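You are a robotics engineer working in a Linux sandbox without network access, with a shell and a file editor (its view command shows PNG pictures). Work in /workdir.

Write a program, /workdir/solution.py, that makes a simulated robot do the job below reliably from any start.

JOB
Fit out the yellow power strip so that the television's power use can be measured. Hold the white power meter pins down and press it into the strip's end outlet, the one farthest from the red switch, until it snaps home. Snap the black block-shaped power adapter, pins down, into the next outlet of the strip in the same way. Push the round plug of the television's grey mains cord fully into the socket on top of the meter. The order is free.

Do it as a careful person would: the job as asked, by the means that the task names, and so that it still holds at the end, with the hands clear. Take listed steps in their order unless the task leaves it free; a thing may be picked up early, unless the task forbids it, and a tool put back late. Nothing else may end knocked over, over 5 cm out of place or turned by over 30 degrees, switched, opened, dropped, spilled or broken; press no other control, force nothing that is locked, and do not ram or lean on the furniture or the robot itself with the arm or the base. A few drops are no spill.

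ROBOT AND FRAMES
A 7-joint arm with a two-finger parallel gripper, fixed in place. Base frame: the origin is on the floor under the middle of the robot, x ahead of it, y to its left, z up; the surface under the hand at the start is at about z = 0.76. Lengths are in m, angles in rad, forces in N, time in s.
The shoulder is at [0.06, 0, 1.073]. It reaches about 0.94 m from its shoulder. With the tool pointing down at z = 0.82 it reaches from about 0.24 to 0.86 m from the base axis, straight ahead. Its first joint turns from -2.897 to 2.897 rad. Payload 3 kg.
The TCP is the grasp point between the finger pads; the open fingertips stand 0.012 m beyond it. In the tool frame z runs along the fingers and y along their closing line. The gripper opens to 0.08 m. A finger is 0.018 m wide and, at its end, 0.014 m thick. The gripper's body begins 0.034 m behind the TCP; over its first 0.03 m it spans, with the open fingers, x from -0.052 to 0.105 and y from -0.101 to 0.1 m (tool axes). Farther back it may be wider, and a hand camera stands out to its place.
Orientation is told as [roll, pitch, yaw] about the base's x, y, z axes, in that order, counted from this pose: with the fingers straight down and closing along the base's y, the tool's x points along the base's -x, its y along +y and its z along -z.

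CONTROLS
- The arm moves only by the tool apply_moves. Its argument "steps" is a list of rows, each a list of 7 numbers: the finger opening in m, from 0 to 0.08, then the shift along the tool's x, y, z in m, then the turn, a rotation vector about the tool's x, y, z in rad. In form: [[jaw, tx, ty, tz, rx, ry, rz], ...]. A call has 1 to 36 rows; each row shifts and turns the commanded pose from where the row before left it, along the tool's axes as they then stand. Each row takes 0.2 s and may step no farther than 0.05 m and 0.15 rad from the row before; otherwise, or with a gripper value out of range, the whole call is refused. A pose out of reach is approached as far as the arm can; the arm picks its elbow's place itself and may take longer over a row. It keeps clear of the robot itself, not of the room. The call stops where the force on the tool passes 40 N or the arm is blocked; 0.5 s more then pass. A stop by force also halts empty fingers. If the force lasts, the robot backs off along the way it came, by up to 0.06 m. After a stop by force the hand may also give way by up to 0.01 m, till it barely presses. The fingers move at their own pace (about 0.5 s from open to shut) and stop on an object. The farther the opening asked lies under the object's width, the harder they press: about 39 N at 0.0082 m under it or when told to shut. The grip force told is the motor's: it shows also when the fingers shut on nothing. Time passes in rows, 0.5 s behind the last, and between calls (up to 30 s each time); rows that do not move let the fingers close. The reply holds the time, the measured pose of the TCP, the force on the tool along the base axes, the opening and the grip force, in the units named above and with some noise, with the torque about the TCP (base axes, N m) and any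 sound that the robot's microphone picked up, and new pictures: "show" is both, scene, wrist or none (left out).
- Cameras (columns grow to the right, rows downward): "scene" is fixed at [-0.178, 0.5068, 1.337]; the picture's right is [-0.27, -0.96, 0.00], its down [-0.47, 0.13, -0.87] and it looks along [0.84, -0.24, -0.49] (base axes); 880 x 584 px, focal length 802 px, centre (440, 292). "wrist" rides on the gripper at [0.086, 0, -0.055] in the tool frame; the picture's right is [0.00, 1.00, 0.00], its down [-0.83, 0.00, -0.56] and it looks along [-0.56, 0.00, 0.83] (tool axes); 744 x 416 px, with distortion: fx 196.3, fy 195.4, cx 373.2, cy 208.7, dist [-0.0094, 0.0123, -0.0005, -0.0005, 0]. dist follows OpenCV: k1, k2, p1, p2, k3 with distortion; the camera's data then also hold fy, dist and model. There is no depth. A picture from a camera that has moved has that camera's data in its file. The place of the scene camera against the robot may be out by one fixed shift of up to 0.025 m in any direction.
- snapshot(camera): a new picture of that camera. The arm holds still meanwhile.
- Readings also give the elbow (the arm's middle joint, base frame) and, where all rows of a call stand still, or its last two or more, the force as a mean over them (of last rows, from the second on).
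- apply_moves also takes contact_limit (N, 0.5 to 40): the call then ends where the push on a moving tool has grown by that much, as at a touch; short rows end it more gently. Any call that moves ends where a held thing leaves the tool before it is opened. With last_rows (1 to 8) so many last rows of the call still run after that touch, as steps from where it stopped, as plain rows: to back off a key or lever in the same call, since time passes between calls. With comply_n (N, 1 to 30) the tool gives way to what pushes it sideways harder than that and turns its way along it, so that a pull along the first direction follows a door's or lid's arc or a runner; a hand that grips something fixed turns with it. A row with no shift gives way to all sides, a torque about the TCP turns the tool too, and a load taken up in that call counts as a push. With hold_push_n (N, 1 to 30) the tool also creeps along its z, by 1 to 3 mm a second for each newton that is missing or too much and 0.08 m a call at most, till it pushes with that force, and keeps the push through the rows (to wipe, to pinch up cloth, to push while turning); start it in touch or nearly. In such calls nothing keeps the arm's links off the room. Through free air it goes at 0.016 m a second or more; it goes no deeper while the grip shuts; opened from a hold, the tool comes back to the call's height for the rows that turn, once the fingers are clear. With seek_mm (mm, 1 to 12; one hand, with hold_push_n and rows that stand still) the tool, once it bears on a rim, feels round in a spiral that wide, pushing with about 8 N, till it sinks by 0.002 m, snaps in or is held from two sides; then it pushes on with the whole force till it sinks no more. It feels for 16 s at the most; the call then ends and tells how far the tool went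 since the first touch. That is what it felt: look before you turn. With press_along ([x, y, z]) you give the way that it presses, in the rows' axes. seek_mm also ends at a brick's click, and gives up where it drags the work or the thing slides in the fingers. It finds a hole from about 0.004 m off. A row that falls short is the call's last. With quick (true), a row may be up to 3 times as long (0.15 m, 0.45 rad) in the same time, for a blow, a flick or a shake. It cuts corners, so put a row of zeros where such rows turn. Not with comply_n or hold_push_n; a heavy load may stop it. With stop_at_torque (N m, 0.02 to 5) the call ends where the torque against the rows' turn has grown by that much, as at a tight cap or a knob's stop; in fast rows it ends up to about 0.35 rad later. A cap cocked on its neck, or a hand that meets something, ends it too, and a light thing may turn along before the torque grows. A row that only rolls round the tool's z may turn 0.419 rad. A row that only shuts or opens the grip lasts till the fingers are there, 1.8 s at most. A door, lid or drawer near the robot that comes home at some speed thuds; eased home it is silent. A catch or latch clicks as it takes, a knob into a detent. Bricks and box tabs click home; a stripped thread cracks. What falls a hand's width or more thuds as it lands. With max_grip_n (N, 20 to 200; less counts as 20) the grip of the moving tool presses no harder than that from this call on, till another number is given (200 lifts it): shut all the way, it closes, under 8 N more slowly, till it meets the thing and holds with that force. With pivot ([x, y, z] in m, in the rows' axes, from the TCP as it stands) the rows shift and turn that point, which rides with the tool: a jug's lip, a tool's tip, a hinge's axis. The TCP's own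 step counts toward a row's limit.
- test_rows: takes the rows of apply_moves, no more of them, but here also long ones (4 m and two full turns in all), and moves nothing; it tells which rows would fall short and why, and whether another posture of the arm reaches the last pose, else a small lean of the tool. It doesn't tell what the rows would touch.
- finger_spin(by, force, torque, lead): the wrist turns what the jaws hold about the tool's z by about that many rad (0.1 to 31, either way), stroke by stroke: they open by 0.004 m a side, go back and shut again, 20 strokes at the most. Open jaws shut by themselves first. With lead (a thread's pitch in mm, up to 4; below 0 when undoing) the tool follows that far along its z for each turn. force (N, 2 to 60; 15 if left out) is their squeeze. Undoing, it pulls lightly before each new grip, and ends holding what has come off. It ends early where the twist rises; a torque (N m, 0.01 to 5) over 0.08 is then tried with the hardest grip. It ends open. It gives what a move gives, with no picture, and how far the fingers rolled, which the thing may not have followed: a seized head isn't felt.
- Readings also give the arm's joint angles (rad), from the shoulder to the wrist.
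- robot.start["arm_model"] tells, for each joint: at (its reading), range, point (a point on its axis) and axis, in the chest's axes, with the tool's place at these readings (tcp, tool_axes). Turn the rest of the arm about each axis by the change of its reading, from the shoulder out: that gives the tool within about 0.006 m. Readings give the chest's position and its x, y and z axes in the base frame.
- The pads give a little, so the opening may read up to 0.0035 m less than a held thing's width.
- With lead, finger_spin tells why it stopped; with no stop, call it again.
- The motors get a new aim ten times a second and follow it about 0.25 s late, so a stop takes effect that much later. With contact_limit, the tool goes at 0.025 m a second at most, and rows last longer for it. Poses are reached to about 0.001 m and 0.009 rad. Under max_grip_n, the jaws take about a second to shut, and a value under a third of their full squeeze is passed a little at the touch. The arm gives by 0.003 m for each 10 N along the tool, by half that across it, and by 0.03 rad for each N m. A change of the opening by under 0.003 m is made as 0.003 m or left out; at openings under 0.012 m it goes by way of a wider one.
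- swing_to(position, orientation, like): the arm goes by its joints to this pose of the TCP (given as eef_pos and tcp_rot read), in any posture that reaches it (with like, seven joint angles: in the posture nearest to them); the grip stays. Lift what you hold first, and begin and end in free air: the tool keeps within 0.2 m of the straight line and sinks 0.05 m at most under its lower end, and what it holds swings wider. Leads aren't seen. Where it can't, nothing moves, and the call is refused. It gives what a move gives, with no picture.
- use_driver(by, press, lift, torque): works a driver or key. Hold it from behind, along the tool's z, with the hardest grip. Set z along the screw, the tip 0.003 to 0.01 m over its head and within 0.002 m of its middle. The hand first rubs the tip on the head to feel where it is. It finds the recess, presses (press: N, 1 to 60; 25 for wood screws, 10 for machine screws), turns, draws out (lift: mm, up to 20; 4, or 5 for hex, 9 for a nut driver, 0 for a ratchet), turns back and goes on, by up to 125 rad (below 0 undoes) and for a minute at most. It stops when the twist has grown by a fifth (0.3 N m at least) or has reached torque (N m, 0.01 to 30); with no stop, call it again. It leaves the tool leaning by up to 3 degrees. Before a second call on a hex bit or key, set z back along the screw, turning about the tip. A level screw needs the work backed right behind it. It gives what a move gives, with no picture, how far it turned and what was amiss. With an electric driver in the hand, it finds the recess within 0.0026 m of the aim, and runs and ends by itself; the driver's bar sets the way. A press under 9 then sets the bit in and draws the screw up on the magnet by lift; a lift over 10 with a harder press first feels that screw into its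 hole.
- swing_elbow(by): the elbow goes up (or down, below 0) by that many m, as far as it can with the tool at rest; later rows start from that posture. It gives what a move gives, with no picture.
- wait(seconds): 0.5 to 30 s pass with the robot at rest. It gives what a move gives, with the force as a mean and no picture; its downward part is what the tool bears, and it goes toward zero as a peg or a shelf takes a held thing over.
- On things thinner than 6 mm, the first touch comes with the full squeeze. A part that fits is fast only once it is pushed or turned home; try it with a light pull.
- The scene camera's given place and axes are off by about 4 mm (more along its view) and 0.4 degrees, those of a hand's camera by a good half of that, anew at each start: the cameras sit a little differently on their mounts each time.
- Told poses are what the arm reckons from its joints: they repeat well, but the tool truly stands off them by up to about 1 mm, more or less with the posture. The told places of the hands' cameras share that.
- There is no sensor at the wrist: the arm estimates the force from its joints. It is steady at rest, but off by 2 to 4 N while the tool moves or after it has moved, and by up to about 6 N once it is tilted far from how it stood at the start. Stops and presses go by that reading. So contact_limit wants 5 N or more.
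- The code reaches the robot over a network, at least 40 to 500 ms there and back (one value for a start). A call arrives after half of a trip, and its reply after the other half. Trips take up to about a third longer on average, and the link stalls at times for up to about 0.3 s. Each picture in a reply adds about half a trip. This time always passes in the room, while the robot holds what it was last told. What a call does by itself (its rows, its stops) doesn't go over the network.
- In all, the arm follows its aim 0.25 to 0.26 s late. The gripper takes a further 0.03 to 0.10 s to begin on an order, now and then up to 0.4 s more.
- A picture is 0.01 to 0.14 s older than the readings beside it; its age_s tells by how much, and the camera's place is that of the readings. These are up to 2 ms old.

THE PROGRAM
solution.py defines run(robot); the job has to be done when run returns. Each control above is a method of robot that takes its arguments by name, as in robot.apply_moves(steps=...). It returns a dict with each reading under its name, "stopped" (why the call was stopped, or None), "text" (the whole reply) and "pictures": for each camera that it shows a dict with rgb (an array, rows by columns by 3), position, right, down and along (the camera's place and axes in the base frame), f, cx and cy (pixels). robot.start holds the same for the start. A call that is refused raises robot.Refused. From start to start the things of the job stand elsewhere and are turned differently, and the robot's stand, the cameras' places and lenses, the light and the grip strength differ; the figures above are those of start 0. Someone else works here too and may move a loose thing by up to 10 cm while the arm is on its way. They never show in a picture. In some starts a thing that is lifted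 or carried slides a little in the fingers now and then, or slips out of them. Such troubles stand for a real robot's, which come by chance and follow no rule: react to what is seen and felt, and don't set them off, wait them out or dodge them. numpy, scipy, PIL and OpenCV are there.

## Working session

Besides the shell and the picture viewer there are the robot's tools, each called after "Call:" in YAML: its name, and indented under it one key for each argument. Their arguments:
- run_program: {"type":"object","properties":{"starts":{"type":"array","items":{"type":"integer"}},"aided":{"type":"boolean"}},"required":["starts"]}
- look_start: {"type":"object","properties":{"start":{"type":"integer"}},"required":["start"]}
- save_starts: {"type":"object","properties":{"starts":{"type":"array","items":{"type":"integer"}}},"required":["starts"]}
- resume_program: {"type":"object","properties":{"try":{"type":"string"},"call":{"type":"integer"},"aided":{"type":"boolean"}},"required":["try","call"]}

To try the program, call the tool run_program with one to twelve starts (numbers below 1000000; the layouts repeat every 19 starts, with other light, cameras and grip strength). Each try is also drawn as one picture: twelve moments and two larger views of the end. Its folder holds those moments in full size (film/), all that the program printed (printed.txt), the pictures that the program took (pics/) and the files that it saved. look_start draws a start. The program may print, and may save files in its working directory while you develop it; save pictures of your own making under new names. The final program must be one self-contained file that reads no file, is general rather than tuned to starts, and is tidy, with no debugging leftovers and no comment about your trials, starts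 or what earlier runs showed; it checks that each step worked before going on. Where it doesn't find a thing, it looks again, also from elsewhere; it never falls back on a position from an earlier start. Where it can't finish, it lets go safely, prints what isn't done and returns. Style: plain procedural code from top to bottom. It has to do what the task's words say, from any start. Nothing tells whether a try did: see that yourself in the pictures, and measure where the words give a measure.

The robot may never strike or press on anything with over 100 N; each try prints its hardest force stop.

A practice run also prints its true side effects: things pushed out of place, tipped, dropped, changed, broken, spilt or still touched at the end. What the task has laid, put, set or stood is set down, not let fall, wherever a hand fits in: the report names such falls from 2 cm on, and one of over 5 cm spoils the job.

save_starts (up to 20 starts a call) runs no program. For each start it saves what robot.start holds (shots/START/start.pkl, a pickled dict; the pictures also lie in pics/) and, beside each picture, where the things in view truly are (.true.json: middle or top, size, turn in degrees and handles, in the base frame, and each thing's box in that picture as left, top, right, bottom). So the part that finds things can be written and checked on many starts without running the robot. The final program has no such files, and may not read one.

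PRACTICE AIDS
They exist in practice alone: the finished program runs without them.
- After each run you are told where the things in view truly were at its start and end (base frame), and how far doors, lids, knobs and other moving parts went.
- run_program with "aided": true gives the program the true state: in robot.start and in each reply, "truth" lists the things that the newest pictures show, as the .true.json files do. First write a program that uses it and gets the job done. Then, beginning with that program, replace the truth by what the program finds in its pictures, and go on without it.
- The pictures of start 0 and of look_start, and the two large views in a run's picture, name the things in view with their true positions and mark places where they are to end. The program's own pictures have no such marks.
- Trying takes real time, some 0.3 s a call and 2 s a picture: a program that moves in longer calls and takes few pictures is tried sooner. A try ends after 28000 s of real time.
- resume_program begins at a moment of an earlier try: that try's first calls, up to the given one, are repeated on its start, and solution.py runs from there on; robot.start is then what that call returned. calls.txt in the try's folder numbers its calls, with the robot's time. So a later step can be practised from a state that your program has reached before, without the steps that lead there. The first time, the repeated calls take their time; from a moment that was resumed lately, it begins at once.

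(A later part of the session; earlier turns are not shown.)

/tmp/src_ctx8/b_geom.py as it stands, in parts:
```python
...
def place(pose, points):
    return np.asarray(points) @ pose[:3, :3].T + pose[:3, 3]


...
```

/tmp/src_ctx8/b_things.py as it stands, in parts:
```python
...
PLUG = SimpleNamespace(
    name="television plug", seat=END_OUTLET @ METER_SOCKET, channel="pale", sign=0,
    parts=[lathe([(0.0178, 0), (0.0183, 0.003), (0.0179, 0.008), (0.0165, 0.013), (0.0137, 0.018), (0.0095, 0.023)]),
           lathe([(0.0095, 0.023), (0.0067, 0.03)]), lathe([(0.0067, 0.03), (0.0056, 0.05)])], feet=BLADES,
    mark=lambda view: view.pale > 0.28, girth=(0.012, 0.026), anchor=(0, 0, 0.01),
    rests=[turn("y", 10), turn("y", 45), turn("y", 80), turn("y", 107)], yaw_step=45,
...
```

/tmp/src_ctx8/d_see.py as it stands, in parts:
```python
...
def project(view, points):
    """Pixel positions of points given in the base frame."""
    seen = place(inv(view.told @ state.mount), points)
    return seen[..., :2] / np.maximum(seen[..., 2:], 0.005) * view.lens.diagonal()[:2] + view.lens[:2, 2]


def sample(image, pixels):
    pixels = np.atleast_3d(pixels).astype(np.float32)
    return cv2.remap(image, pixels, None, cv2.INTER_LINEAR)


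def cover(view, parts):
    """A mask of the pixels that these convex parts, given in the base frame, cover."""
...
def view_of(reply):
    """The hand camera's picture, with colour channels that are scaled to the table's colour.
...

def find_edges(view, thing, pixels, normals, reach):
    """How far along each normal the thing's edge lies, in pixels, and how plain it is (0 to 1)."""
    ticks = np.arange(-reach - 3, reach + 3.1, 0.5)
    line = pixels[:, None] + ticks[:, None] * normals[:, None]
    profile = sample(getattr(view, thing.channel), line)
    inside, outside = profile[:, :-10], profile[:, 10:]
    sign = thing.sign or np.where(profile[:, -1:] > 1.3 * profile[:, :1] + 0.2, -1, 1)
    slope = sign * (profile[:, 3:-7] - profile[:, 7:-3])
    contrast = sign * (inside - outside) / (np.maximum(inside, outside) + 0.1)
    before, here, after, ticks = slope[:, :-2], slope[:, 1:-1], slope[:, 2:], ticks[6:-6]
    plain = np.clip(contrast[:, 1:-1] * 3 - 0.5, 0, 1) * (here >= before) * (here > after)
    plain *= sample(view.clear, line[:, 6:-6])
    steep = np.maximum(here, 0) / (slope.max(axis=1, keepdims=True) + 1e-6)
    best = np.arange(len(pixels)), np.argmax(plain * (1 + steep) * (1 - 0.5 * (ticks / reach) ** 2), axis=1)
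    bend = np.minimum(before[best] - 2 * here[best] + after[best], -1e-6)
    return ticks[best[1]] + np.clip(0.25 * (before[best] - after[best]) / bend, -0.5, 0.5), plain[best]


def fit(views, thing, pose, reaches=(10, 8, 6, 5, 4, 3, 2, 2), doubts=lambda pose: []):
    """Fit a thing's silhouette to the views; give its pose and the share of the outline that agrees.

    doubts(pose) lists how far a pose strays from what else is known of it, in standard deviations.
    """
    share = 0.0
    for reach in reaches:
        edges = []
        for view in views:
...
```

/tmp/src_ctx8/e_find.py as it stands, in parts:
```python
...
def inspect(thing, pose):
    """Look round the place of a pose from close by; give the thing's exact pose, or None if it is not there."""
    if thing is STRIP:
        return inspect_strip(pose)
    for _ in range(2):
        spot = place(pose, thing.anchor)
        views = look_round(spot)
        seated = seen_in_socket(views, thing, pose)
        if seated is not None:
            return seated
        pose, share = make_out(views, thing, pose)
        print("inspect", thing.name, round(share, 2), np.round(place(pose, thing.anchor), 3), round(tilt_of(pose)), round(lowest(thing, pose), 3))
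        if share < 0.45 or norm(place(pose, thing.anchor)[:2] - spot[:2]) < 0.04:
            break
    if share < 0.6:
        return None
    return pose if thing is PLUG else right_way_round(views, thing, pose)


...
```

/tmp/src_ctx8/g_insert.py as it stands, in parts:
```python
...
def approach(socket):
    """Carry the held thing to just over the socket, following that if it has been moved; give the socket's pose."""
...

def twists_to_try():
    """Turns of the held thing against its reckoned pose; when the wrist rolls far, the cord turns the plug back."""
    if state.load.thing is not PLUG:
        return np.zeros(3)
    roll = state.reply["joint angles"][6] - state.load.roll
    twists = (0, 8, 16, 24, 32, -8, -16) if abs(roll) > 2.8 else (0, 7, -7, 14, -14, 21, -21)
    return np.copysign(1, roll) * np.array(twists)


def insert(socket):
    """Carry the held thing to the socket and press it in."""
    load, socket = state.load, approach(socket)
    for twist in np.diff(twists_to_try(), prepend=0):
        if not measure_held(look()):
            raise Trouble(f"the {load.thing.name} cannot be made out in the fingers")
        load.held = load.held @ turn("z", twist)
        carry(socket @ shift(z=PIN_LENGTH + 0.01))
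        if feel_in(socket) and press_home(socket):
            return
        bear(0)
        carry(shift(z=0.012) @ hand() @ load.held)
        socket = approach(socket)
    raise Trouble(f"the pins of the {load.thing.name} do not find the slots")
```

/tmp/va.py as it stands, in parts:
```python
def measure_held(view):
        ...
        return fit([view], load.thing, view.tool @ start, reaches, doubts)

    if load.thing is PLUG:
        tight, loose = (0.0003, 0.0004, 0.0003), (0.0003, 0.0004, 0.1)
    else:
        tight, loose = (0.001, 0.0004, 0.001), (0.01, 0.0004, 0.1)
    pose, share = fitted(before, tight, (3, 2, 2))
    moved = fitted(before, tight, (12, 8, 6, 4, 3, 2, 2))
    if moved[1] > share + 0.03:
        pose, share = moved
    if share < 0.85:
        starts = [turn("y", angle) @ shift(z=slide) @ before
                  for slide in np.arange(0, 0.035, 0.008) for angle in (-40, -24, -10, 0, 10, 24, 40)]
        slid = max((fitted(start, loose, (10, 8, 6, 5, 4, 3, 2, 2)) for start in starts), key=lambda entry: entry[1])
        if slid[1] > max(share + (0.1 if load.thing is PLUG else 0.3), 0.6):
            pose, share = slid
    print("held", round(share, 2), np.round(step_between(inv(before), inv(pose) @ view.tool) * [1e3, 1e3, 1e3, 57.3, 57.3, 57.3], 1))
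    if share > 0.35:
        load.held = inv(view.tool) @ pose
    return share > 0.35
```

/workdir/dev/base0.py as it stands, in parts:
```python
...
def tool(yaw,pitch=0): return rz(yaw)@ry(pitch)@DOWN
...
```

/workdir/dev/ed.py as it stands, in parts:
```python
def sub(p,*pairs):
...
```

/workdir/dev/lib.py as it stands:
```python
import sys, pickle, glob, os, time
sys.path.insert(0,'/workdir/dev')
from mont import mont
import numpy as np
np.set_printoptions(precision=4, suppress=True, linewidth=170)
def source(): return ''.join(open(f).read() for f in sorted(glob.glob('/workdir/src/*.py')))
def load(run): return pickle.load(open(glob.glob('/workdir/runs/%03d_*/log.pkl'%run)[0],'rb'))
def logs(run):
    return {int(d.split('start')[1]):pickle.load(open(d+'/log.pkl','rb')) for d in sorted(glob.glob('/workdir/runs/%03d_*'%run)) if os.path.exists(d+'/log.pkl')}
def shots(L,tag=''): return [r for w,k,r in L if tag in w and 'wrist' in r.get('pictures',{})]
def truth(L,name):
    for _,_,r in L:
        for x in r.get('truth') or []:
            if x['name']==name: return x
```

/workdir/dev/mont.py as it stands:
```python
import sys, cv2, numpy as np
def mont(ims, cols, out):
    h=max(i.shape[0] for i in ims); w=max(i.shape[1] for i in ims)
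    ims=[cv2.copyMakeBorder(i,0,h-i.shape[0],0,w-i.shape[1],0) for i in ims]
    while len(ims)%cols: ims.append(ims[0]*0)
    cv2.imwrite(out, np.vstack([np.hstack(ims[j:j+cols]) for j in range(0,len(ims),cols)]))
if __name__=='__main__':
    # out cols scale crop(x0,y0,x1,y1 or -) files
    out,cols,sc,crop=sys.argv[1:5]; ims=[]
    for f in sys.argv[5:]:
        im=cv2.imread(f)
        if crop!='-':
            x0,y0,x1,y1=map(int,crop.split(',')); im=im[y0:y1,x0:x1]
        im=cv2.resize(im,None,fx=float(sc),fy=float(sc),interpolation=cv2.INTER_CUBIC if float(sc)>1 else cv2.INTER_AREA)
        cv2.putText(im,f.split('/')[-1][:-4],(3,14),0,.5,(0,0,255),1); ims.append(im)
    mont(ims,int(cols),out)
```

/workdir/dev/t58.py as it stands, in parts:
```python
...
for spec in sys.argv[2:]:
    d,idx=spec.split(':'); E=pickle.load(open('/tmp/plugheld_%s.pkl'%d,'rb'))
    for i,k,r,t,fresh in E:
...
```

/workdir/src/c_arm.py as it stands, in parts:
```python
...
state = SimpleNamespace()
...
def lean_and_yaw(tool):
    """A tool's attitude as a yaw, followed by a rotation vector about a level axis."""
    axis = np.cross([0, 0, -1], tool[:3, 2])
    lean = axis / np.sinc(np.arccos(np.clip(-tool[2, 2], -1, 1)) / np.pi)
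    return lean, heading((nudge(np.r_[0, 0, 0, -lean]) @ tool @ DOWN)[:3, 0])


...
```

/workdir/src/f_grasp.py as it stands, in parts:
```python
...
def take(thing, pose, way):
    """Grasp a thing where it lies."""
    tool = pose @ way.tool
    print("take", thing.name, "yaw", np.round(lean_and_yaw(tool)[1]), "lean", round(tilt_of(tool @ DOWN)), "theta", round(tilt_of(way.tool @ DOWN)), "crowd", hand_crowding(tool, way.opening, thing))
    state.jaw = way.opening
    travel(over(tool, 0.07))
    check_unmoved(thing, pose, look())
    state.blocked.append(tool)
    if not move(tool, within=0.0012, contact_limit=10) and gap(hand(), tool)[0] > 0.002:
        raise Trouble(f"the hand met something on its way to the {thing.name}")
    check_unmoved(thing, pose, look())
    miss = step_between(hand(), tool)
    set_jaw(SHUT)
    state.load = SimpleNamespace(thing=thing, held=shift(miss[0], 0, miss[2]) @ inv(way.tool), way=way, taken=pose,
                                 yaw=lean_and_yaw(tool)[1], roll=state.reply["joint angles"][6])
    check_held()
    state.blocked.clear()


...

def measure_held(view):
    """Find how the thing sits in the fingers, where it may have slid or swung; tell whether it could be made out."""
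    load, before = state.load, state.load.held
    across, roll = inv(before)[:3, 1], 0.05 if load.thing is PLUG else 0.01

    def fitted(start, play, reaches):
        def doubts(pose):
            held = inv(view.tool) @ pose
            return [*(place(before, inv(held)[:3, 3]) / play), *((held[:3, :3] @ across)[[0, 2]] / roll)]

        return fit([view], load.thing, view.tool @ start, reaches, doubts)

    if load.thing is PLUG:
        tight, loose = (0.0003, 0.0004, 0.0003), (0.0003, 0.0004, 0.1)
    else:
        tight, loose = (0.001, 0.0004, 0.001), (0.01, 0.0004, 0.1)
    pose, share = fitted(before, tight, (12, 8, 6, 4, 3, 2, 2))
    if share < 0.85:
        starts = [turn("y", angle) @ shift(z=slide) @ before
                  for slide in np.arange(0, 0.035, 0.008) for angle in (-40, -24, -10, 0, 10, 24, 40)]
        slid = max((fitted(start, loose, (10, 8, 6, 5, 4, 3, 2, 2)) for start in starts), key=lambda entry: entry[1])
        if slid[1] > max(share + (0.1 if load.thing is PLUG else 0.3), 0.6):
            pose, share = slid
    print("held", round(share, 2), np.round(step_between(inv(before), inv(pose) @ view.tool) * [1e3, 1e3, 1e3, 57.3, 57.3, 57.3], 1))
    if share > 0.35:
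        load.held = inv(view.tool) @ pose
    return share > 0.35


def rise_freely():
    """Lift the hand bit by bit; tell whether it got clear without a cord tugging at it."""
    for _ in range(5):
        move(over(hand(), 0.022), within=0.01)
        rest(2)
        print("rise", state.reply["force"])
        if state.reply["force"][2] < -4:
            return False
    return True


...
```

View /workdir/v/a.png

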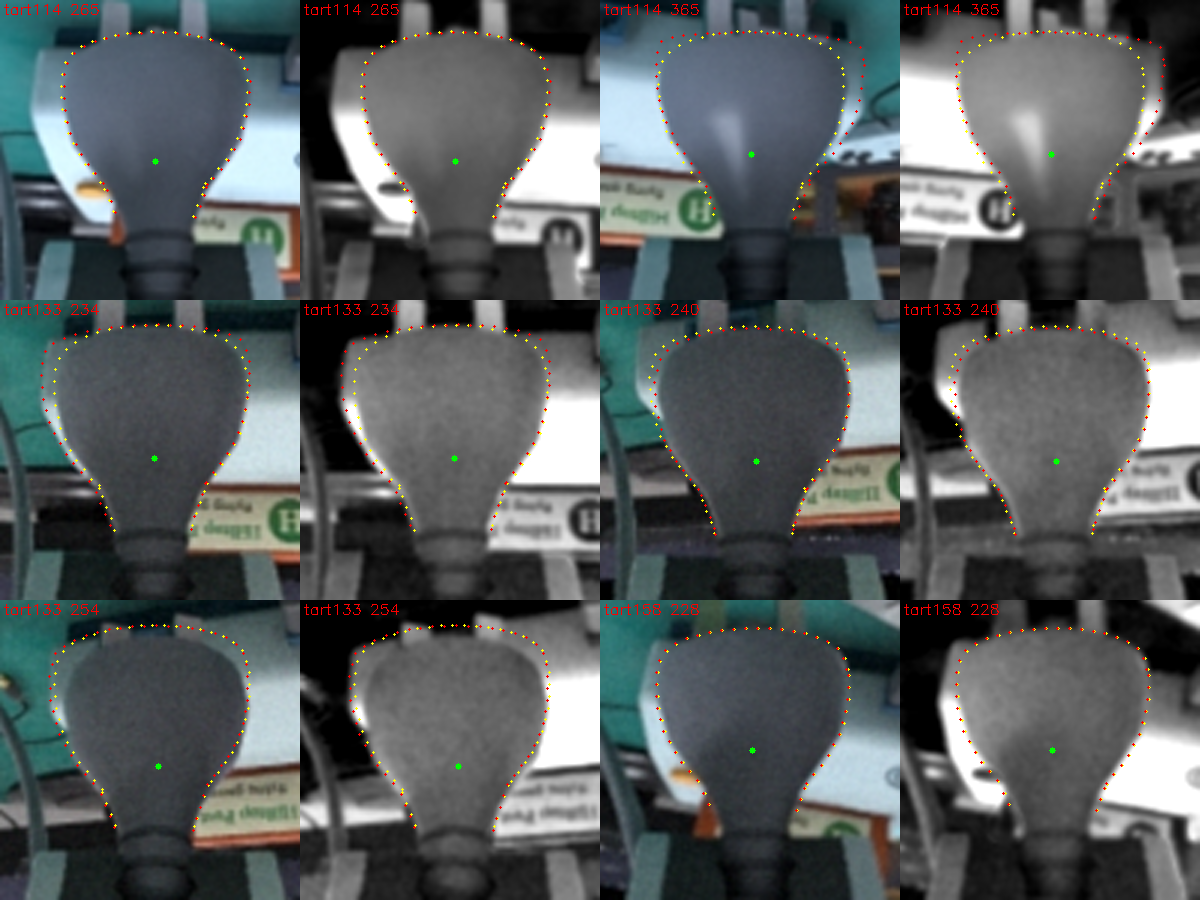

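```bash
cd /workdir/dev; python3 - <<'E'
s=open('/workdir/src/f_grasp.py').read()
i=s.index('def measure_held'); j=s.index('def rise_freely')
f=s[i:j]
b=f.replace("fitted(before, tight, (12, 8, 6, 4, 3, 2, 2))","fitted(before, tight, (3, 2, 2))").replace("0.3), 0.6)","0.3), 0.66)")
open('/tmp/vb.py','w').write(b)
c=b.replace("if share > 0.35:\n","if share > 0.6:\n")
open('/tmp/vc.py','w').write(c)
E
python3 t57.py /tmp/vb.py;  python3 t57.py /tmp/vc.py
```

```text
651 notok 24 share [0.02 0.52 0.74] pos [ 1.4  2.6  7.8 35.7] tilt [ 1.2  4.6 15.  89.1]

030_start114: 259(0.86 6mm 1) 445(0.77 2mm 8) 496(0.78 2mm 7) 551(0.66 2mm 8) 602(0.76 2mm 9) 
030_start118: 283(0.83 4mm 14) 
030_start127: 283(0.77 3mm 7) 285(0.84 2mm 7) 383(0.81 8mm -6) 385(0.54 8mm -5) 387(0.55 8mm -5) 389(0.66 7mm -5) 391(0.67 7mm -3) 461(0.90 8mm 16) 
034_start114: 65(0.68 30mm 31) 92(0.04 36mm 98) 94(0.05 36mm 98) 96(0.02 36mm 97) 98(0.20 36mm 97) 100(0.02 36mm 96) 102(0.12 36mm 90) 104(0.02 35mm 85) 106(0.04 36mm 85) 108(0.02 36mm 86) 110(0.06 35mm 86) 112(0.06 35mm 87) 114(0.00 36mm 88) 116(0.02 35mm 89) 118(0.07 35mm 89) 120(0.00 35mm 88) 122(0.00 35mm 88) 
036_start123: 248(0.73 4mm 7) 
038_start114: 340(0.76 3mm -9) 351(0.54 2mm -11) 
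045_start150: 251(0.85 2mm -7) 
045_start158: 357(0.88 2mm 7) 359(0.90 1mm 10) 361(0.88 1mm 9) 363(0.88 2mm 9) 
046_start114: 259(0.76 4mm 1) 
046_start133: 254(0.44 6mm -15) 256(0.31 6mm -16) 
651 notok 19 share [0.2  0.53 0.74] pos [1.4 2.8 6.1 8. ] tilt [ 1.2  4.7 11.1 15.2]

030_start114: 259(0.85 6mm 1) 445(0.77 2mm 8) 496(0.78 2mm 7) 551(0.66 2mm 8) 602(0.76 2mm 9) 
030_start118: 283(0.83 4mm 14) 
030_start127: 283(0.77 3mm 7) 285(0.84 2mm 7) 383(0.81 8mm -6) 385(0.54 8mm -6) 387(0.55 8mm -6) 389(0.62 7mm -5) 461(0.90 8mm 16) 
034_start114: 92(0.00 15mm 63) 94(0.81 7mm 34) 96(0.63 7mm 33) 98(0.77 6mm 34) 100(0.78 6mm 33) 102(0.81 8mm 18) 104(0.80 9mm 14) 106(0.84 8mm 12) 108(0.75 8mm 12) 110(0.84 9mm 12) 112(0.81 9mm 12) 114(0.60 8mm 12) 116(0.50 8mm 12) 118(0.60 8mm 11) 120(0.62 8mm 11) 122(0.64 8mm 11) 
036_start123: 248(0.73 4mm 7) 
038_start114: 340(0.76 3mm -9) 351(0.54 1mm -15) 
045_start150: 251(0.85 2mm -7) 
045_start158: 359(0.88 1mm 10) 361(0.88 2mm 9) 363(0.86 2mm 9) 
046_start114: 259(0.76 4mm 1) 369(0.52 4mm 8) 371(0.53 3mm 8) 375(0.47 4mm 9) 
046_start133: 254(0.47 5mm -14) 256(0.53 5mm -14) 
```

```bash
cd /workdir/dev; sed 's/share + 0.03/share + 0.15/' /tmp/va.py > /tmp/vd.py; python3 t57.py /tmp/vd.py; sed 's/(0.1 if load.thing is PLUG else 0.3)/(0.15 if load.thing is PLUG else 0.3)/; s/(3, 2, 2))/(4, 3, 2, 2))/' /tmp/vd.py > /tmp/ve.py; python3 t57.py /tmp/ve.py
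```

```text
651 notok 5 share [0.42 0.55 0.74] pos [1.3 2.6 6.7 7.9] tilt [ 1.1  4.8 11.1 16.8]

030_start114: 259(0.86 6mm 1) 445(0.77 2mm 8) 496(0.78 2mm 7) 551(0.66 2mm 8) 602(0.76 2mm 9) 
030_start118: 283(0.83 4mm 14) 
030_start121: 220(0.62 2mm 7) 222(0.59 1mm 7) 226(0.60 9mm 21) 
030_start127: 283(0.77 3mm 7) 285(0.84 2mm 7) 383(0.81 8mm -6) 385(0.54 8mm -5) 387(0.55 8mm -5) 389(0.66 7mm -5) 391(0.67 7mm -3) 461(0.90 8mm 16) 
034_start114: 92(0.03 15mm 62) 94(0.81 7mm 34) 96(0.67 7mm 33) 98(0.76 6mm 34) 100(0.78 6mm 33) 102(0.81 7mm 18) 104(0.80 8mm 14) 106(0.84 7mm 13) 108(0.75 8mm 13) 110(0.84 8mm 12) 112(0.79 8mm 12) 114(0.60 8mm 12) 116(0.50 8mm 13) 118(0.60 7mm 13) 120(0.64 8mm 11) 122(0.64 8mm 11) 
036_start123: 248(0.73 4mm 7) 
038_start114: 280(0.60 4mm -3) 340(0.76 3mm -9) 351(0.54 2mm -11) 
045_start150: 251(0.85 2mm -7) 
045_start158: 341(0.64 6mm -1) 357(0.88 2mm 8) 359(0.88 2mm 10) 361(0.86 2mm 10) 363(0.86 2mm 10) 
046_start114: 259(0.76 4mm 1) 
046_start133: 234(0.63 6mm 6) 254(0.46 6mm -15) 
651 notok 7 share [0.36 0.54 0.74] pos [1.4 2.8 6.7 7.6] tilt [ 1.1  4.9 10.3 24.4]

030_start114: 259(0.86 6mm 1) 445(0.74 2mm 9) 496(0.79 2mm 8) 498(0.68 2mm 7) 551(0.62 2mm 8) 602(0.73 2mm 9) 604(0.61 2mm 9) 
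030_start118: 283(0.83 4mm 14) 
030_start121: 220(0.62 2mm 7) 
030_start127: 279(0.78 6mm -2) 281(0.78 6mm 1) 283(0.73 6mm 6) 285(0.80 5mm 6) 287(0.86 5mm 3) 289(0.80 6mm 2) 291(0.78 6mm 1) 308(0.66 2mm 9) 381(0.68 7mm -6) 383(0.79 8mm -5) 385(0.54 7mm -4) 387(0.55 8mm -4) 389(0.61 7mm -4) 391(0.64 7mm -2) 461(0.90 8mm 16) 
034_start114: 92(0.22 15mm 62) 94(0.81 7mm 34) 96(0.65 7mm 33) 98(0.77 6mm 34) 100(0.76 6mm 33) 102(0.68 7mm 30) 104(0.84 8mm 24) 106(0.84 8mm 23) 108(0.84 8mm 23) 110(0.82 8mm 23) 112(0.82 8mm 23) 114(0.65 7mm 23) 116(0.47 7mm 24) 118(0.52 7mm 25) 120(0.55 7mm 23) 122(0.64 7mm 23) 
038_start114: 340(0.76 3mm -9) 351(0.52 2mm -10) 
045_start150: 251(0.82 2mm -7) 
045_start158: 357(0.88 2mm 8) 359(0.88 2mm 10) 361(0.86 2mm 10) 363(0.88 2mm 10) 
046_start114: 259(0.74 4mm 1) 
046_start133: 234(0.65 6mm 5) 254(0.46 7mm -14) 
```

```bash
cd /workdir/dev; cat > t59.py <<'E'
from lib import *
exec(source())
ims=[]
for spec in sys.argv[1:]:
    d,idx=spec.split(':'); E=pickle.load(open('/tmp/plugheld_%s.pkl'%d,'rb'))
    for i,k,r,t,fresh in E:
        if str(i) not in idx.split(','): continue
        state.mount=k['mount']; view=view_of(r)
        c=project(view,place(view.tool@k['before'],(0,0,.017))); Z=3; x0,y0=int(c[0]-50),int(c[1]-50)
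        rgb=cv2.GaussianBlur(view.rgb,(0,0),.7); m=cover(view,[place(view.tool@k['before'],PLUG.parts[0])])>0
        lg=np.log(np.maximum(rgb,0)+10); d_=lg-np.median(lg[m],axis=0)
        green=d_[...,1]-(d_[...,0]+d_[...,2])/2
        for base in (view.rgb[...,::-1].clip(0,255).astype(np.uint8),cv2.applyColorMap(np.uint8(np.clip(green*800+80,0,255)),cv2.COLORMAP_JET)):
            im=cv2.resize(base[y0:y0+100,x0:x0+100],None,fx=Z,fy=Z,interpolation=cv2.INTER_CUBIC)
            cv2.putText(im,d[-7:]+' %d'%i,(3,14),0,.5,(0,0,255)); ims.append(im)
mont(ims,4,'/workdir/v/a.png')
E
python3 t59.py 046_start114:365 046_start133:234,254 046_start158:228 030_start121:226 038_start114:351
```

```text
(no output)
```

View /workdir/v/a.png

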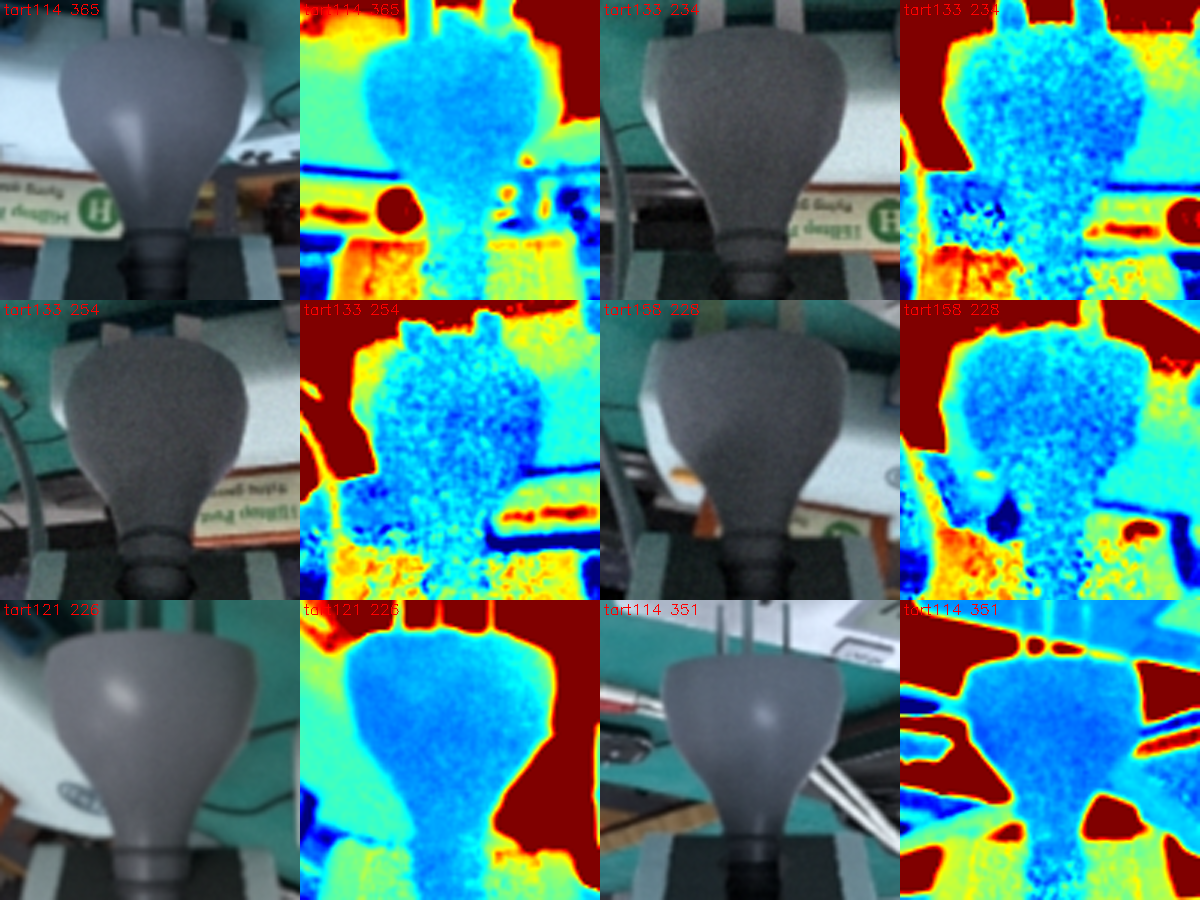

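```bash
cd /workdir/dev; python3 - <<'E'
s=open('/workdir/src/d_see.py').read()
i=s.index('def find_edges'); j=s.index('def fit(')
f=s[i:j].replace("    plain *= sample(view.clear, line[:, 6:-6])\n","""    plain *= sample(view.clear, line[:, 6:-6])
    if thing is PLUG:
        r,g,b=cv2.split(np.log(np.maximum(cv2.GaussianBlur(view.rgb,(0,0),0.7),0)+10)) if not hasattr(view,'green') else (0,0,0)
        if not hasattr(view,'green'): view.green=g-(r+b)/2
        tint = sample(view.green, line[:, :-12])
        plain *= np.clip((np.median(tint[:, 0]) + 0.08 - tint) / 0.03, 0, 1)
""")
open('/tmp/vf.py','w').write(f)
open('/tmp/vg.py','w').write(f+open('/tmp/va.py').read())
E
python3 t57.py /tmp/vf.py; python3 t57.py /tmp/vg.py
```

```text
651 notok 14 share [0.32 0.51 0.69] pos [ 1.4  4.   7.9 16.1] tilt [ 1.2  5.6 21.9 29. ]

028_start8: 522(0.80 4mm 1) 
030_start114: 233(0.75 5mm 2) 259(0.77 6mm 1) 445(0.72 2mm 8) 496(0.79 2mm 9) 551(0.62 2mm 7) 602(0.72 2mm 9) 604(0.61 2mm 9) 
030_start118: 283(0.76 4mm 15) 285(0.87 15mm 20) 287(0.70 14mm 20) 289(0.50 14mm 22) 291(0.74 12mm 16) 293(0.62 12mm 18) 295(0.59 13mm 21) 
030_start121: 220(0.62 2mm 7) 222(0.67 5mm 2) 224(0.58 5mm 2) 
030_start127: 283(0.82 2mm 8) 285(0.71 1mm 8) 308(0.68 3mm 8) 383(0.69 4mm -2) 387(0.53 4mm -1) 393(0.66 18mm 8) 395(0.66 7mm -3) 461(0.90 8mm 16) 463(0.68 17mm 19) 465(0.30 17mm 18) 467(0.57 16mm 20) 469(0.57 16mm 22) 471(0.71 17mm 25) 473(0.50 16mm 29) 475(0.52 16mm 29) 
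030_start131: 233(0.87 4mm -3) 235(0.63 4mm -3) 
034_start114: 92(0.00 15mm 62) 94(0.80 7mm 34) 96(0.65 7mm 33) 98(0.73 6mm 34) 100(0.67 6mm 33) 102(0.65 7mm 29) 104(0.81 8mm 24) 106(0.80 8mm 23) 108(0.84 8mm 23) 110(0.84 8mm 23) 112(0.84 8mm 23) 114(0.64 7mm 23) 116(0.45 7mm 24) 118(0.57 7mm 24) 120(0.60 7mm 23) 122(0.62 7mm 23) 
036_start116: 336(0.69 6mm 7) 338(0.59 6mm 6) 340(0.42 6mm 5) 342(0.56 5mm 5) 344(0.44 5mm 4) 
036_start123: 329(0.66 5mm 1) 331(0.67 5mm 2) 333(0.63 6mm 2) 335(0.63 5mm 2) 337(0.64 6mm 2) 339(0.53 6mm 2) 341(0.48 7mm 2) 
036_start124: 317(0.81 8mm 1) 
038_start114: 286(0.37 4mm 7) 340(0.61 3mm -9) 351(0.47 1mm -11) 
045_start146: 228(0.70 8mm -0) 
045_start158: 222(0.83 6mm 2) 224(0.53 7mm 1) 226(0.43 6mm 1) 357(0.88 2mm 9) 359(0.88 2mm 12) 361(0.86 2mm 11) 363(0.88 2mm 11) 
046_start114: 259(0.75 4mm 1) 
046_start133: 234(0.58 6mm 5) 
046_start146: 235(0.76 5mm 4) 
046_start158: 224(0.69 4mm -1) 
651 notok 7 share [0.34 0.51 0.69] pos [ 1.4  3.7  8.1 16.1] tilt [ 1.2  5.6 22.8 28.9]

028_start8: 522(0.79 4mm 1) 
030_start114: 233(0.76 5mm 2) 259(0.77 6mm 1) 445(0.72 2mm 8) 496(0.76 2mm 7) 498(0.66 2mm 7) 551(0.64 2mm 8) 602(0.76 2mm 9) 604(0.64 2mm 9) 
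030_start118: 283(0.76 4mm 15) 285(0.87 15mm 20) 287(0.70 14mm 20) 289(0.52 14mm 22) 291(0.68 13mm 25) 293(0.62 12mm 19) 295(0.57 13mm 21) 
030_start121: 220(0.62 2mm 7) 222(0.67 5mm 2) 224(0.59 5mm 2) 226(0.47 5mm 1) 
030_start127: 283(0.80 2mm 8) 285(0.70 1mm 8) 308(0.70 3mm 8) 393(0.64 18mm 8) 395(0.60 8mm -4) 461(0.90 8mm 16) 463(0.68 17mm 19) 465(0.33 17mm 18) 467(0.57 16mm 20) 469(0.57 16mm 22) 471(0.71 17mm 25) 473(0.50 16mm 29) 475(0.55 16mm 29) 
030_start131: 233(0.87 4mm -3) 235(0.61 4mm -3) 
034_start114: 92(0.03 15mm 62) 94(0.81 7mm 34) 96(0.67 7mm 33) 98(0.74 6mm 34) 100(0.67 6mm 33) 102(0.68 7mm 30) 104(0.84 8mm 24) 106(0.86 10mm 26) 108(0.84 10mm 26) 110(0.84 10mm 26) 112(0.84 10mm 26) 114(0.65 7mm 23) 116(0.48 8mm 24) 118(0.59 7mm 25) 120(0.58 8mm 24) 122(0.58 8mm 24) 
036_start123: 329(0.66 5mm 1) 331(0.66 5mm 2) 333(0.62 6mm 2) 335(0.60 5mm 2) 337(0.64 6mm 2) 339(0.57 6mm 2) 341(0.52 7mm 2) 
036_start124: 317(0.80 8mm 1) 
038_start114: 340(0.61 3mm -9) 351(0.48 1mm -12) 
045_start146: 228(0.70 8mm -0) 
045_start158: 222(0.82 6mm 2) 224(0.53 7mm 1) 226(0.42 6mm 1) 228(0.50 6mm 1) 357(0.88 2mm 9) 359(0.88 2mm 12) 361(0.86 2mm 11) 363(0.88 2mm 11) 
046_start114: 259(0.76 4mm 1) 
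046_start133: 234(0.57 6mm 5) 254(0.48 2mm -9) 
046_start146: 235(0.75 5mm 4) 
046_start158: 224(0.70 4mm -1) 
```

```bash
cd /workdir/dev; python3 - <<'E'
from ed import sub
sub('f_grasp.py',
('''    pose, share = fitted(before, tight, (12, 8, 6, 4, 3, 2, 2))
    if share < 0.85:
''','''    pose, share = fitted(before, tight, (12, 8, 6, 4, 3, 2, 2))
    unchanged = fitted(before, tight, (3, 2, 2))
    if load.thing is PLUG and unchanged[1] > share - 0.15:
        pose, share = unchanged
    if share < 0.85:
'''),
('''way=way, taken=pose,
                                 yaw=lean_and_yaw(tool)[1], roll=state.reply["joint angles"][6])
''','''way=way, taken=pose,
                                 yaw=lean_and_yaw(tool)[1])
'''))
sub('g_insert.py',
(('def twists_to_try','def insert'),''),
('''    """Carry the held thing to the socket and press it in."""
    load, socket = state.load, approach(socket)
    for twist in np.diff(twists_to_try(), prepend=0):
''','''    """Carry the held thing to the socket and press it in; the round plug may have twisted in the fingers."""
    load, socket = state.load, approach(socket)
    twists = (0, 8, -8, 16, -16, 24, -24, 32, -32) if load.thing is PLUG else (0, 0, 0)
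    for twist in np.diff(twists, prepend=0):
'''))
E
grep -n "\.roll" ../src/*.py; W=200 ./mv.sh 046 114 150 245 | grep -v "held\|truth" | grep "##\|guesses" | head -40
```

```text
../src/f_grasp.py:123:        back, across = np.roll(turn("x", 11.25 * angle)[:3, 1], axis), sign * np.eye(3)[axis]
 ## still adapter 0.79 0.3
 ## in socket power meter 0.94
 ## depth [ 2. -0.3 0.9 0.3 -0.2 -0.5]
 ## depth [ 2. -0.3 0.9 0.3 -0.2 -0.5]
189 move<travel<look<guesses_for<find  n2 p[0.5495, 0.533, 1.0096] r[ 0.3 0. -35.9] F[-0.2, -0.7, -0.9] op0.0798  
190 travel<look<guesses_for<find  n0 p[0.4003, 0.3322, 1.0804] r[ -0.1 25.1 -140.3] F[0.9, -1.6, 0.2] op0.0798  
191 look<guesses_for<find<advance  n1 p[0.4004, 0.3321, 1.0805] r[ -0.1 25.1 -140.4] F[0.8, -1.5, 0.2] op0.0798  
 ## in socket television plug 0.22
 ## depth [212.7 16.6 -48.9 15.9 15.9 -12.1]
 ## inspect television plug 0.52 [0.756 0.526 0.786] 40 0.001
 ## in socket television plug 0.35
 ## depth [116.2 108.6 -55.1 35.2 31.7 -50.4]
 ## inspect television plug 0.39 [0.755 0.521 0.797] 16 0.01
 ## in socket television plug 0.82
 ## depth [ 102.7 -90.1 -62.1 69.4 38.1 -103.4]
 ## inspect television plug 0.82 [0.633 0.363 0.781] 67 0.001
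 ## depth [ 102.7 -90.1 -62.1 69.4 38.1 -103.4]
 ## twist 2 0.72 11.53 3.48 yaw 160
 ## take television plug yaw -156.0 lean 37 theta 30 crowd 0
```

```bash
cd /workdir/runs; grep -H "## inspect television plug" 0[2-4]*/moves.txt | sed 's/_start/\//; s/\/moves.txt: *## inspect television plug//; s/  */ /g' | awk '$2<0.72' | sort -k2,2 | tr '\n' '|'; echo; grep -h "## inspect television plug" 0[2-4]*/moves.txt | wc -l
```

```text
026/10 0.22 [ 0.479 -0.065 0.868] 30 0.08|026/10 0.25 [ 0.465 -0.066 0.879] 99 0.101|026/10 0.27 [0.13 0.287 0.76 ] 98 -0.019|026/10 0.27 [0.285 0.073 0.813] 19 0.024|030/114 0.28 [0.563 0.497 0.869] 100 0.091|026/10 0.29 [0.232 0.22 0.816] 71 0.035|026/10 0.29 [0.699 0.11 0.767] 87 -0.012|026/10 0.29 [0.757 0.522 0.782] 68 0.001|036/124 0.34 [0.842 0.163 0.765] 93 -0.013|026/10 0.35 [-0.112 0.724 0.788] 51 0.006|026/10 0.35 [-0.113 0.724 0.787] 100 0.009|026/10 0.35 [0.085 0.373 0.773] 129 -0.017|026/10 0.36 [0.473 0.53 0.832] 52 0.048|026/10 0.37 [0.724 0.485 0.803] 34 0.016|026/10 0.37 [0.802 0.334 0.852] 53 0.069|026/10 0.37 [0.818 0.325 0.871] 26 0.083|026/10 0.37 [0.821 0.285 0.858] 29 0.072|026/10 0.37 [0.914 0.143 0.794] 60 0.013|026/10 0.38 [ 0.554 -0.063 0.767] 75 -0.014|026/10 0.38 [0.03 0.348 0.825] 34 0.038|026/10 0.38 [0.266 0.987 0.78 ] 115 -0.003|026/10 0.38 [0.554 0.777 0.826] 68 0.045|026/10 0.38 [0.728 0.49 0.795] 161 -0.006|026/10 0.38 [0.796 0.265 0.768] 48 -0.018|026/10 0.38 [0.825 0.279 0.86 ] 22 0.072|026/10 0.38 [0.833 0.262 0.868] 35 0.082|026/10 0.38 [0.921 0.14 0.781] 133 -0.011|026/10 0.38 [0.921 0.141 0.782] 134 -0.011|030/131 0.38 [0.964 0.09 0.79 ] 14 0.003|026/10 0.39 [0.779 0.269 0.864] 63 0.083|026/10 0.39 [0.822 0.284 0.86 ] 30 0.073|026/10 0.39 [0.835 0.262 0.866] 36 0.081|026/10 0.39 [0.906 0.148 0.785] 6 -0.002|046/114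 0.39 [0.755 0.521 0.797] 16 0.01|025/10 0.4 [0.451 0.52 0.834] 69 0.053|026/10 0.4 [-0.228 0.873 0.783] 105 0.005|026/10 0.4 [0.23 0.959 0.785] 71 0.004|026/10 0.4 [0.553 0.777 0.827] 67 0.045|026/10 0.4 [0.693 0.137 0.77 ] 39 -0.017|026/10 0.4 [0.722 0.487 0.788] 102 0.011|026/10 0.4 [0.773 0.28 0.886] 88 0.107|026/10 0.4 [0.814 0.295 0.867] 97 0.088|026/10 0.4 [0.933 0.133 0.78 ] 137 -0.014|036/124 0.4 [0.507 0.553 0.862] 42 0.077|036/124 0.4 [0.904 0.142 0.785] 9 -0.002|026/10 0.41 [0.559 0.322 0.762] 104 -0.015|026/10 0.41 [0.815 0.291 0.858] 36 0.071|026/10 0.41 [0.822 0.284 0.859] 30 0.073|026/10 0.41 [0.905 0.157 0.791] 29 0.003|026/10 0.41 [0.95 0.123 0.791] 8 0.004|036/124 0.41 [0.813 0.318 0.864] 46 0.08|036/124 0.41 [0.823 0.281 0.857] 88 0.079|026/10 0.42 [-0.033 0.681 0.794] 94 0.015|026/10 0.42 [-0.226 0.871 0.782] 32 -0.006|026/10 0.42 [0.428 0.816 0.827] 65 0.046|026/10 0.42 [0.437 0.566 0.863] 36 0.076|026/10 0.42 [0.907 0.146 0.78 ] 13 -0.008|026/10 0.42 [0.907 0.147 0.78 ] 15 -0.009|036/124 0.42 [-0.021 0.691 0.809] 139 0.015|036/124 0.42 [0.719 0.485 0.789] 19 0.002|036/124 0.42 [0.775 0.254 0.862] 93 0.084|036/124 0.42 [0.907 0.146 0.782] 10 -0.005|026/10 0.43 [-0.032 0.693 0.802] 134 0.009|026/10 0.43 [0.694 0.134 0.769] 42 -0.015|026/10 0.43 [0.796 0.333 0.85 ] 46 0.066|026/10 0.43 [0.82 0.293 0.865] 92 0.087|026/10 0.43 [0.907 0.146 0.782] 10 -0.006|026/10 0.43 [0.908 0.146 0.782] 12 -0.006|026/10 0.43 [0.908 0.146 0.782] 13 -0.006|026/10 0.43 [0.933 0.133 0.78 ] 127 -0.009|026/10 0.43 [0.956 0.116 0.786] 8 -0.002|030/114 0.43 [0.793 0.395 0.794] 108 0.016|036/124 0.43 [0.821 0.284 0.856] 90 0.078|026/10 0.44 [-0.033 0.683 0.79 ] 51 0.007|026/10 0.44 [0.907 0.147 0.784] 10 -0.004|026/10 0.44 [0.907 0.148 0.781] 9 -0.006|026/10 0.44 [0.911 0.154 0.784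] 21 -0.005|026/10 0.44 [0.911 0.155 0.781] 7 -0.006|036/124 0.44 [0.821 0.289 0.861] 92 0.083|036/124 0.44 [0.907 0.145 0.783] 27 -0.002|026/10 0.45 [0.164 0.909 0.877] 59 0.095|026/10 0.45 [0.722 0.488 0.791] 108 0.013|026/10 0.45 [0.722 0.488 0.791] 112 0.01|026/10 0.45 [0.723 0.488 0.79 ] 111 0.009|026/10 0.45 [0.81 0.295 0.853] 94 0.074|026/10 0.45 [0.818 0.292 0.866] 93 0.087|026/10 0.45 [0.906 0.147 0.784] 10 -0.004|026/10 0.45 [0.906 0.147 0.784] 13 -0.004|026/10 0.45 [0.91 0.145 0.776] 21 -0.013|036/124 0.45 [0.899 0.315 0.856] 37 0.068|026/10 0.46 [-0.032 0.684 0.793] 48 0.009|026/10 0.46 [-0.109 0.726 0.791] 46 0.007|026/10 0.46 [0.692 0.134 0.769] 42 -0.017|026/10 0.46 [0.722 0.488 0.791] 108 0.013|026/10 0.46 [0.929 0.141 0.793] 3 0.006|036/124 0.46 [-0.026 0.69 0.797] 109 0.018|036/124 0.46 [0.881 0.138 0.835] 100 0.058|036/124 0.46 [0.907 0.145 0.781] 9 -0.006|036/124 0.46 [0.941 0.138 0.777] 22 -0.009|026/10 0.47 [0.038 0.341 0.822] 81 0.042|026/10 0.47 [0.077 0.393 0.859] 72 0.078|026/10 0.47 [0.438 0.856 0.836] 73 0.055|026/10 0.47 [0.623 0.387 0.891] 38 0.103|026/10 0.47 [0.693 0.136 0.768] 23 -0.02|026/10 0.47 [0.695 0.135 0.77 ] 25 -0.017|026/10 0.47 [0.695 0.135 0.77 ] 28 -0.017|026/10 0.47 [0.722 0.487 0.79 ] 107 0.012|026/10 0.47 [0.722 0.487 0.791] 114 0.009|026/10 0.47 [0.722 0.488 0.793] 112 0.012|026/10 0.47 [0.809 0.078 0.89 ] 90 0.111|026/10 0.47 [0.81 0.292 0.859] 39 0.072|026/10 0.47 [0.817 0.081 0.838] 75 0.058|036/124 0.47 [0.911 0.153 0.78 ] 26 -0.008|026/10 0.48 [0.123 0.833 0.86 ] 29 0.071|026/10 0.48 [0.127 0.835 0.856] 27 0.069|026/10 0.48 [0.432 0.847 0.865] 95 0.086|026/10 0.48 [0.694 0.135 0.77 ] 24 -0.017|026/10 0.48 [0.695 0.135 0.77 ] 28 -0.017|026/10 0.48 [0.695 0.135 0.771] 24 -0.017|026/10 0.48 [0.78 0.26 0.882] 113 0.1|026/10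 0.48 [0.81 0.078 0.89 ] 90 0.111|026/10 0.48 [0.907 0.146 0.782] 10 -0.006|026/10 0.48 [0.909 0.148 0.774] 60 -0.007|026/10 0.49 [0.13 0.825 0.858] 28 0.071|026/10 0.49 [0.55 0.776 0.817] 50 0.034|026/10 0.49 [0.645 0.412 0.881] 35 0.092|026/10 0.49 [0.695 0.135 0.77 ] 24 -0.018|026/10 0.49 [0.718 0.489 0.789] 53 0.006|026/10 0.49 [0.839 0.165 0.828] 42 0.043|025/9 0.5 [0.824 0.36 0.794] 19 0.006|026/10 0.5 [0.106 0.819 0.87 ] 30 0.083|026/10 0.5 [0.695 0.135 0.771] 24 -0.017|026/10 0.5 [0.724 0.487 0.807] 30 0.02|026/10 0.5 [0.852 0.166 0.819] 37 0.032|026/10 0.5 [0.868 0.153 0.813] 53 0.03|036/124 0.5 [0.136 0.829 0.857] 26 0.07|026/10 0.51 [0.605 0.303 0.889] 70 0.108|026/10 0.51 [0.724 0.487 0.807] 30 0.021|026/10 0.51 [0.728 0.488 0.798] 155 -0.002|026/10 0.51 [0.728 0.488 0.799] 155 -0.0|026/10 0.51 [0.756 0.364 0.785] 62 0.004|026/10 0.51 [0.841 0.166 0.827] 39 0.041|026/10 0.51 [0.843 0.166 0.824] 38 0.038|026/10 0.51 [0.865 0.164 0.811] 40 0.024|026/10 0.51 [0.872 0.152 0.808] 65 0.027|036/124 0.51 [0.723 0.486 0.791] 111 0.011|026/10 0.52 [0.57 0.436 0.854] 39 0.067|026/10 0.52 [0.694 0.135 0.771] 16 -0.017|026/10 0.52 [0.695 0.135 0.77 ] 25 -0.017|026/10 0.52 [0.728 0.488 0.798] 155 -0.002|026/10 0.52 [0.792 0.316 0.87 ] 68 0.089|026/10 0.52 [0.854 0.156 0.825] 51 0.043|026/10 0.52 [0.869 0.156 0.816] 104 0.038|026/10 0.52 [0.906 0.148 0.779] 32 -0.006|046/114 0.52 [0.756 0.526 0.786] 40 0.001|026/10 0.53 [0.063 0.868 0.853] 20 0.064|026/10 0.53 [0.066 0.87 0.851] 20 0.063|026/10 0.53 [0.693 0.137 0.766] 128 -0.023|026/10 0.53 [0.694 0.134 0.764] 38 -0.021|026/10 0.53 [0.694 0.135 0.77 ] 20 -0.018|026/10 0.53 [0.724 0.486 0.807] 30 0.021|026/10 0.53 [0.783 0.253 0.882] 114 0.1|036/124 0.53 [0.128 0.81 0.865] 29 0.079|036/124 0.53 [0.691 0.133 0.768] 37 -0.017|036/124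 0.53 [0.718 0.485 0.796] 44 0.011|026/10 0.54 [0.775 0.257 0.884] 109 0.105|026/10 0.54 [0.859 0.167 0.814] 37 0.027|026/10 0.55 [0.852 0.17 0.818] 37 0.031|026/10 0.55 [0.869 0.154 0.813] 42 0.029|036/124 0.55 [0.717 0.485 0.793] 24 0.007|036/124 0.55 [0.862 0.16 0.818] 67 0.038|026/10 0.56 [0.438 0.572 0.865] 38 0.077|026/10 0.56 [0.55 0.776 0.817] 109 0.038|026/10 0.56 [0.724 0.486 0.807] 30 0.021|026/10 0.56 [0.728 0.488 0.799] 156 -0.001|026/10 0.56 [0.834 0.172 0.83 ] 37 0.043|026/10 0.57 [0.844 0.317 0.857] 81 0.077|036/124 0.57 [0.842 0.168 0.83 ] 39 0.043|036/124 0.57 [0.843 0.17 0.827] 38 0.04|026/10 0.58 [0.833 0.173 0.831] 38 0.044|026/10 0.58 [0.833 0.173 0.832] 38 0.045|026/10 0.58 [0.84 0.17 0.827] 32 0.041|026/10 0.58 [0.856 0.158 0.827] 32 0.038|036/124 0.58 [0.856 0.156 0.826] 41 0.041|026/10 0.59 [0.776 0.255 0.885] 109 0.106|036/124 0.59 [0.882 0.16 0.796] 41 0.013|026/10 0.6 [0.579 0.462 0.861] 58 0.079|026/10 0.6 [0.579 0.462 0.861] 59 0.079|026/10 0.6 [0.694 0.134 0.768] 26 -0.02|026/10 0.6 [0.771 0.265 0.882] 106 0.104|026/10 0.6 [0.863 0.158 0.816] 129 0.026|026/16 0.6 [0.604 0.427 0.856] 9 0.069|026/10 0.62 [0.793 0.319 0.869] 48 0.086|026/10 0.63 [0.775 0.258 0.884] 109 0.105|026/10 0.64 [0.228 0.951 0.863] 31 0.075|026/10 0.65 [0.211 0.941 0.884] 71 0.103|032/114 0.66 [0.567 0.48 0.86 ] 102 0.082|032/114 0.7 [0.658 0.385 0.778] 103 0.0|
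326
```

```bash
cd /workdir/runs; grep -H "## inspect \(adapter\|power meter\)" 0[2-4]*/moves.txt | sed 's/_start/\//; s/\/moves.txt: *## inspect//; s/power //; s/  */ /g' | awk '$3<0.72 && $3>0.52 && substr($1,1,3)+0>25' | sort -k3,3 | tr '\n' '|'; echo; grep -h "## inspect television plug 0.[789]" 0[3-4]*/moves.txt | awk '{print $5}' | sort | uniq -c | tr '\n' ' '
```

```text
028/8 adapter 0.71 [0.419 0.515 0.783] 0 -0.016|
      1 0.7       3 0.77       2 0.78       2 0.8       5 0.81       3 0.82       8 0.83       2 0.84       6 0.85       8 0.86       7 0.87       8 0.88       5 0.89       4 0.9       7 0.91       1 0.92       1 0.93       2 0.94 
```

```bash
cd /workdir/dev; python3 - <<'E'
from ed import sub
sub('e_find.py',('''    if share < 0.6:
        return None
    return pose if thing is PLUG''','''    if share < 0.64:
        return None
    return pose if thing is PLUG'''))
E
./build.sh
```

```text
(no output)
```

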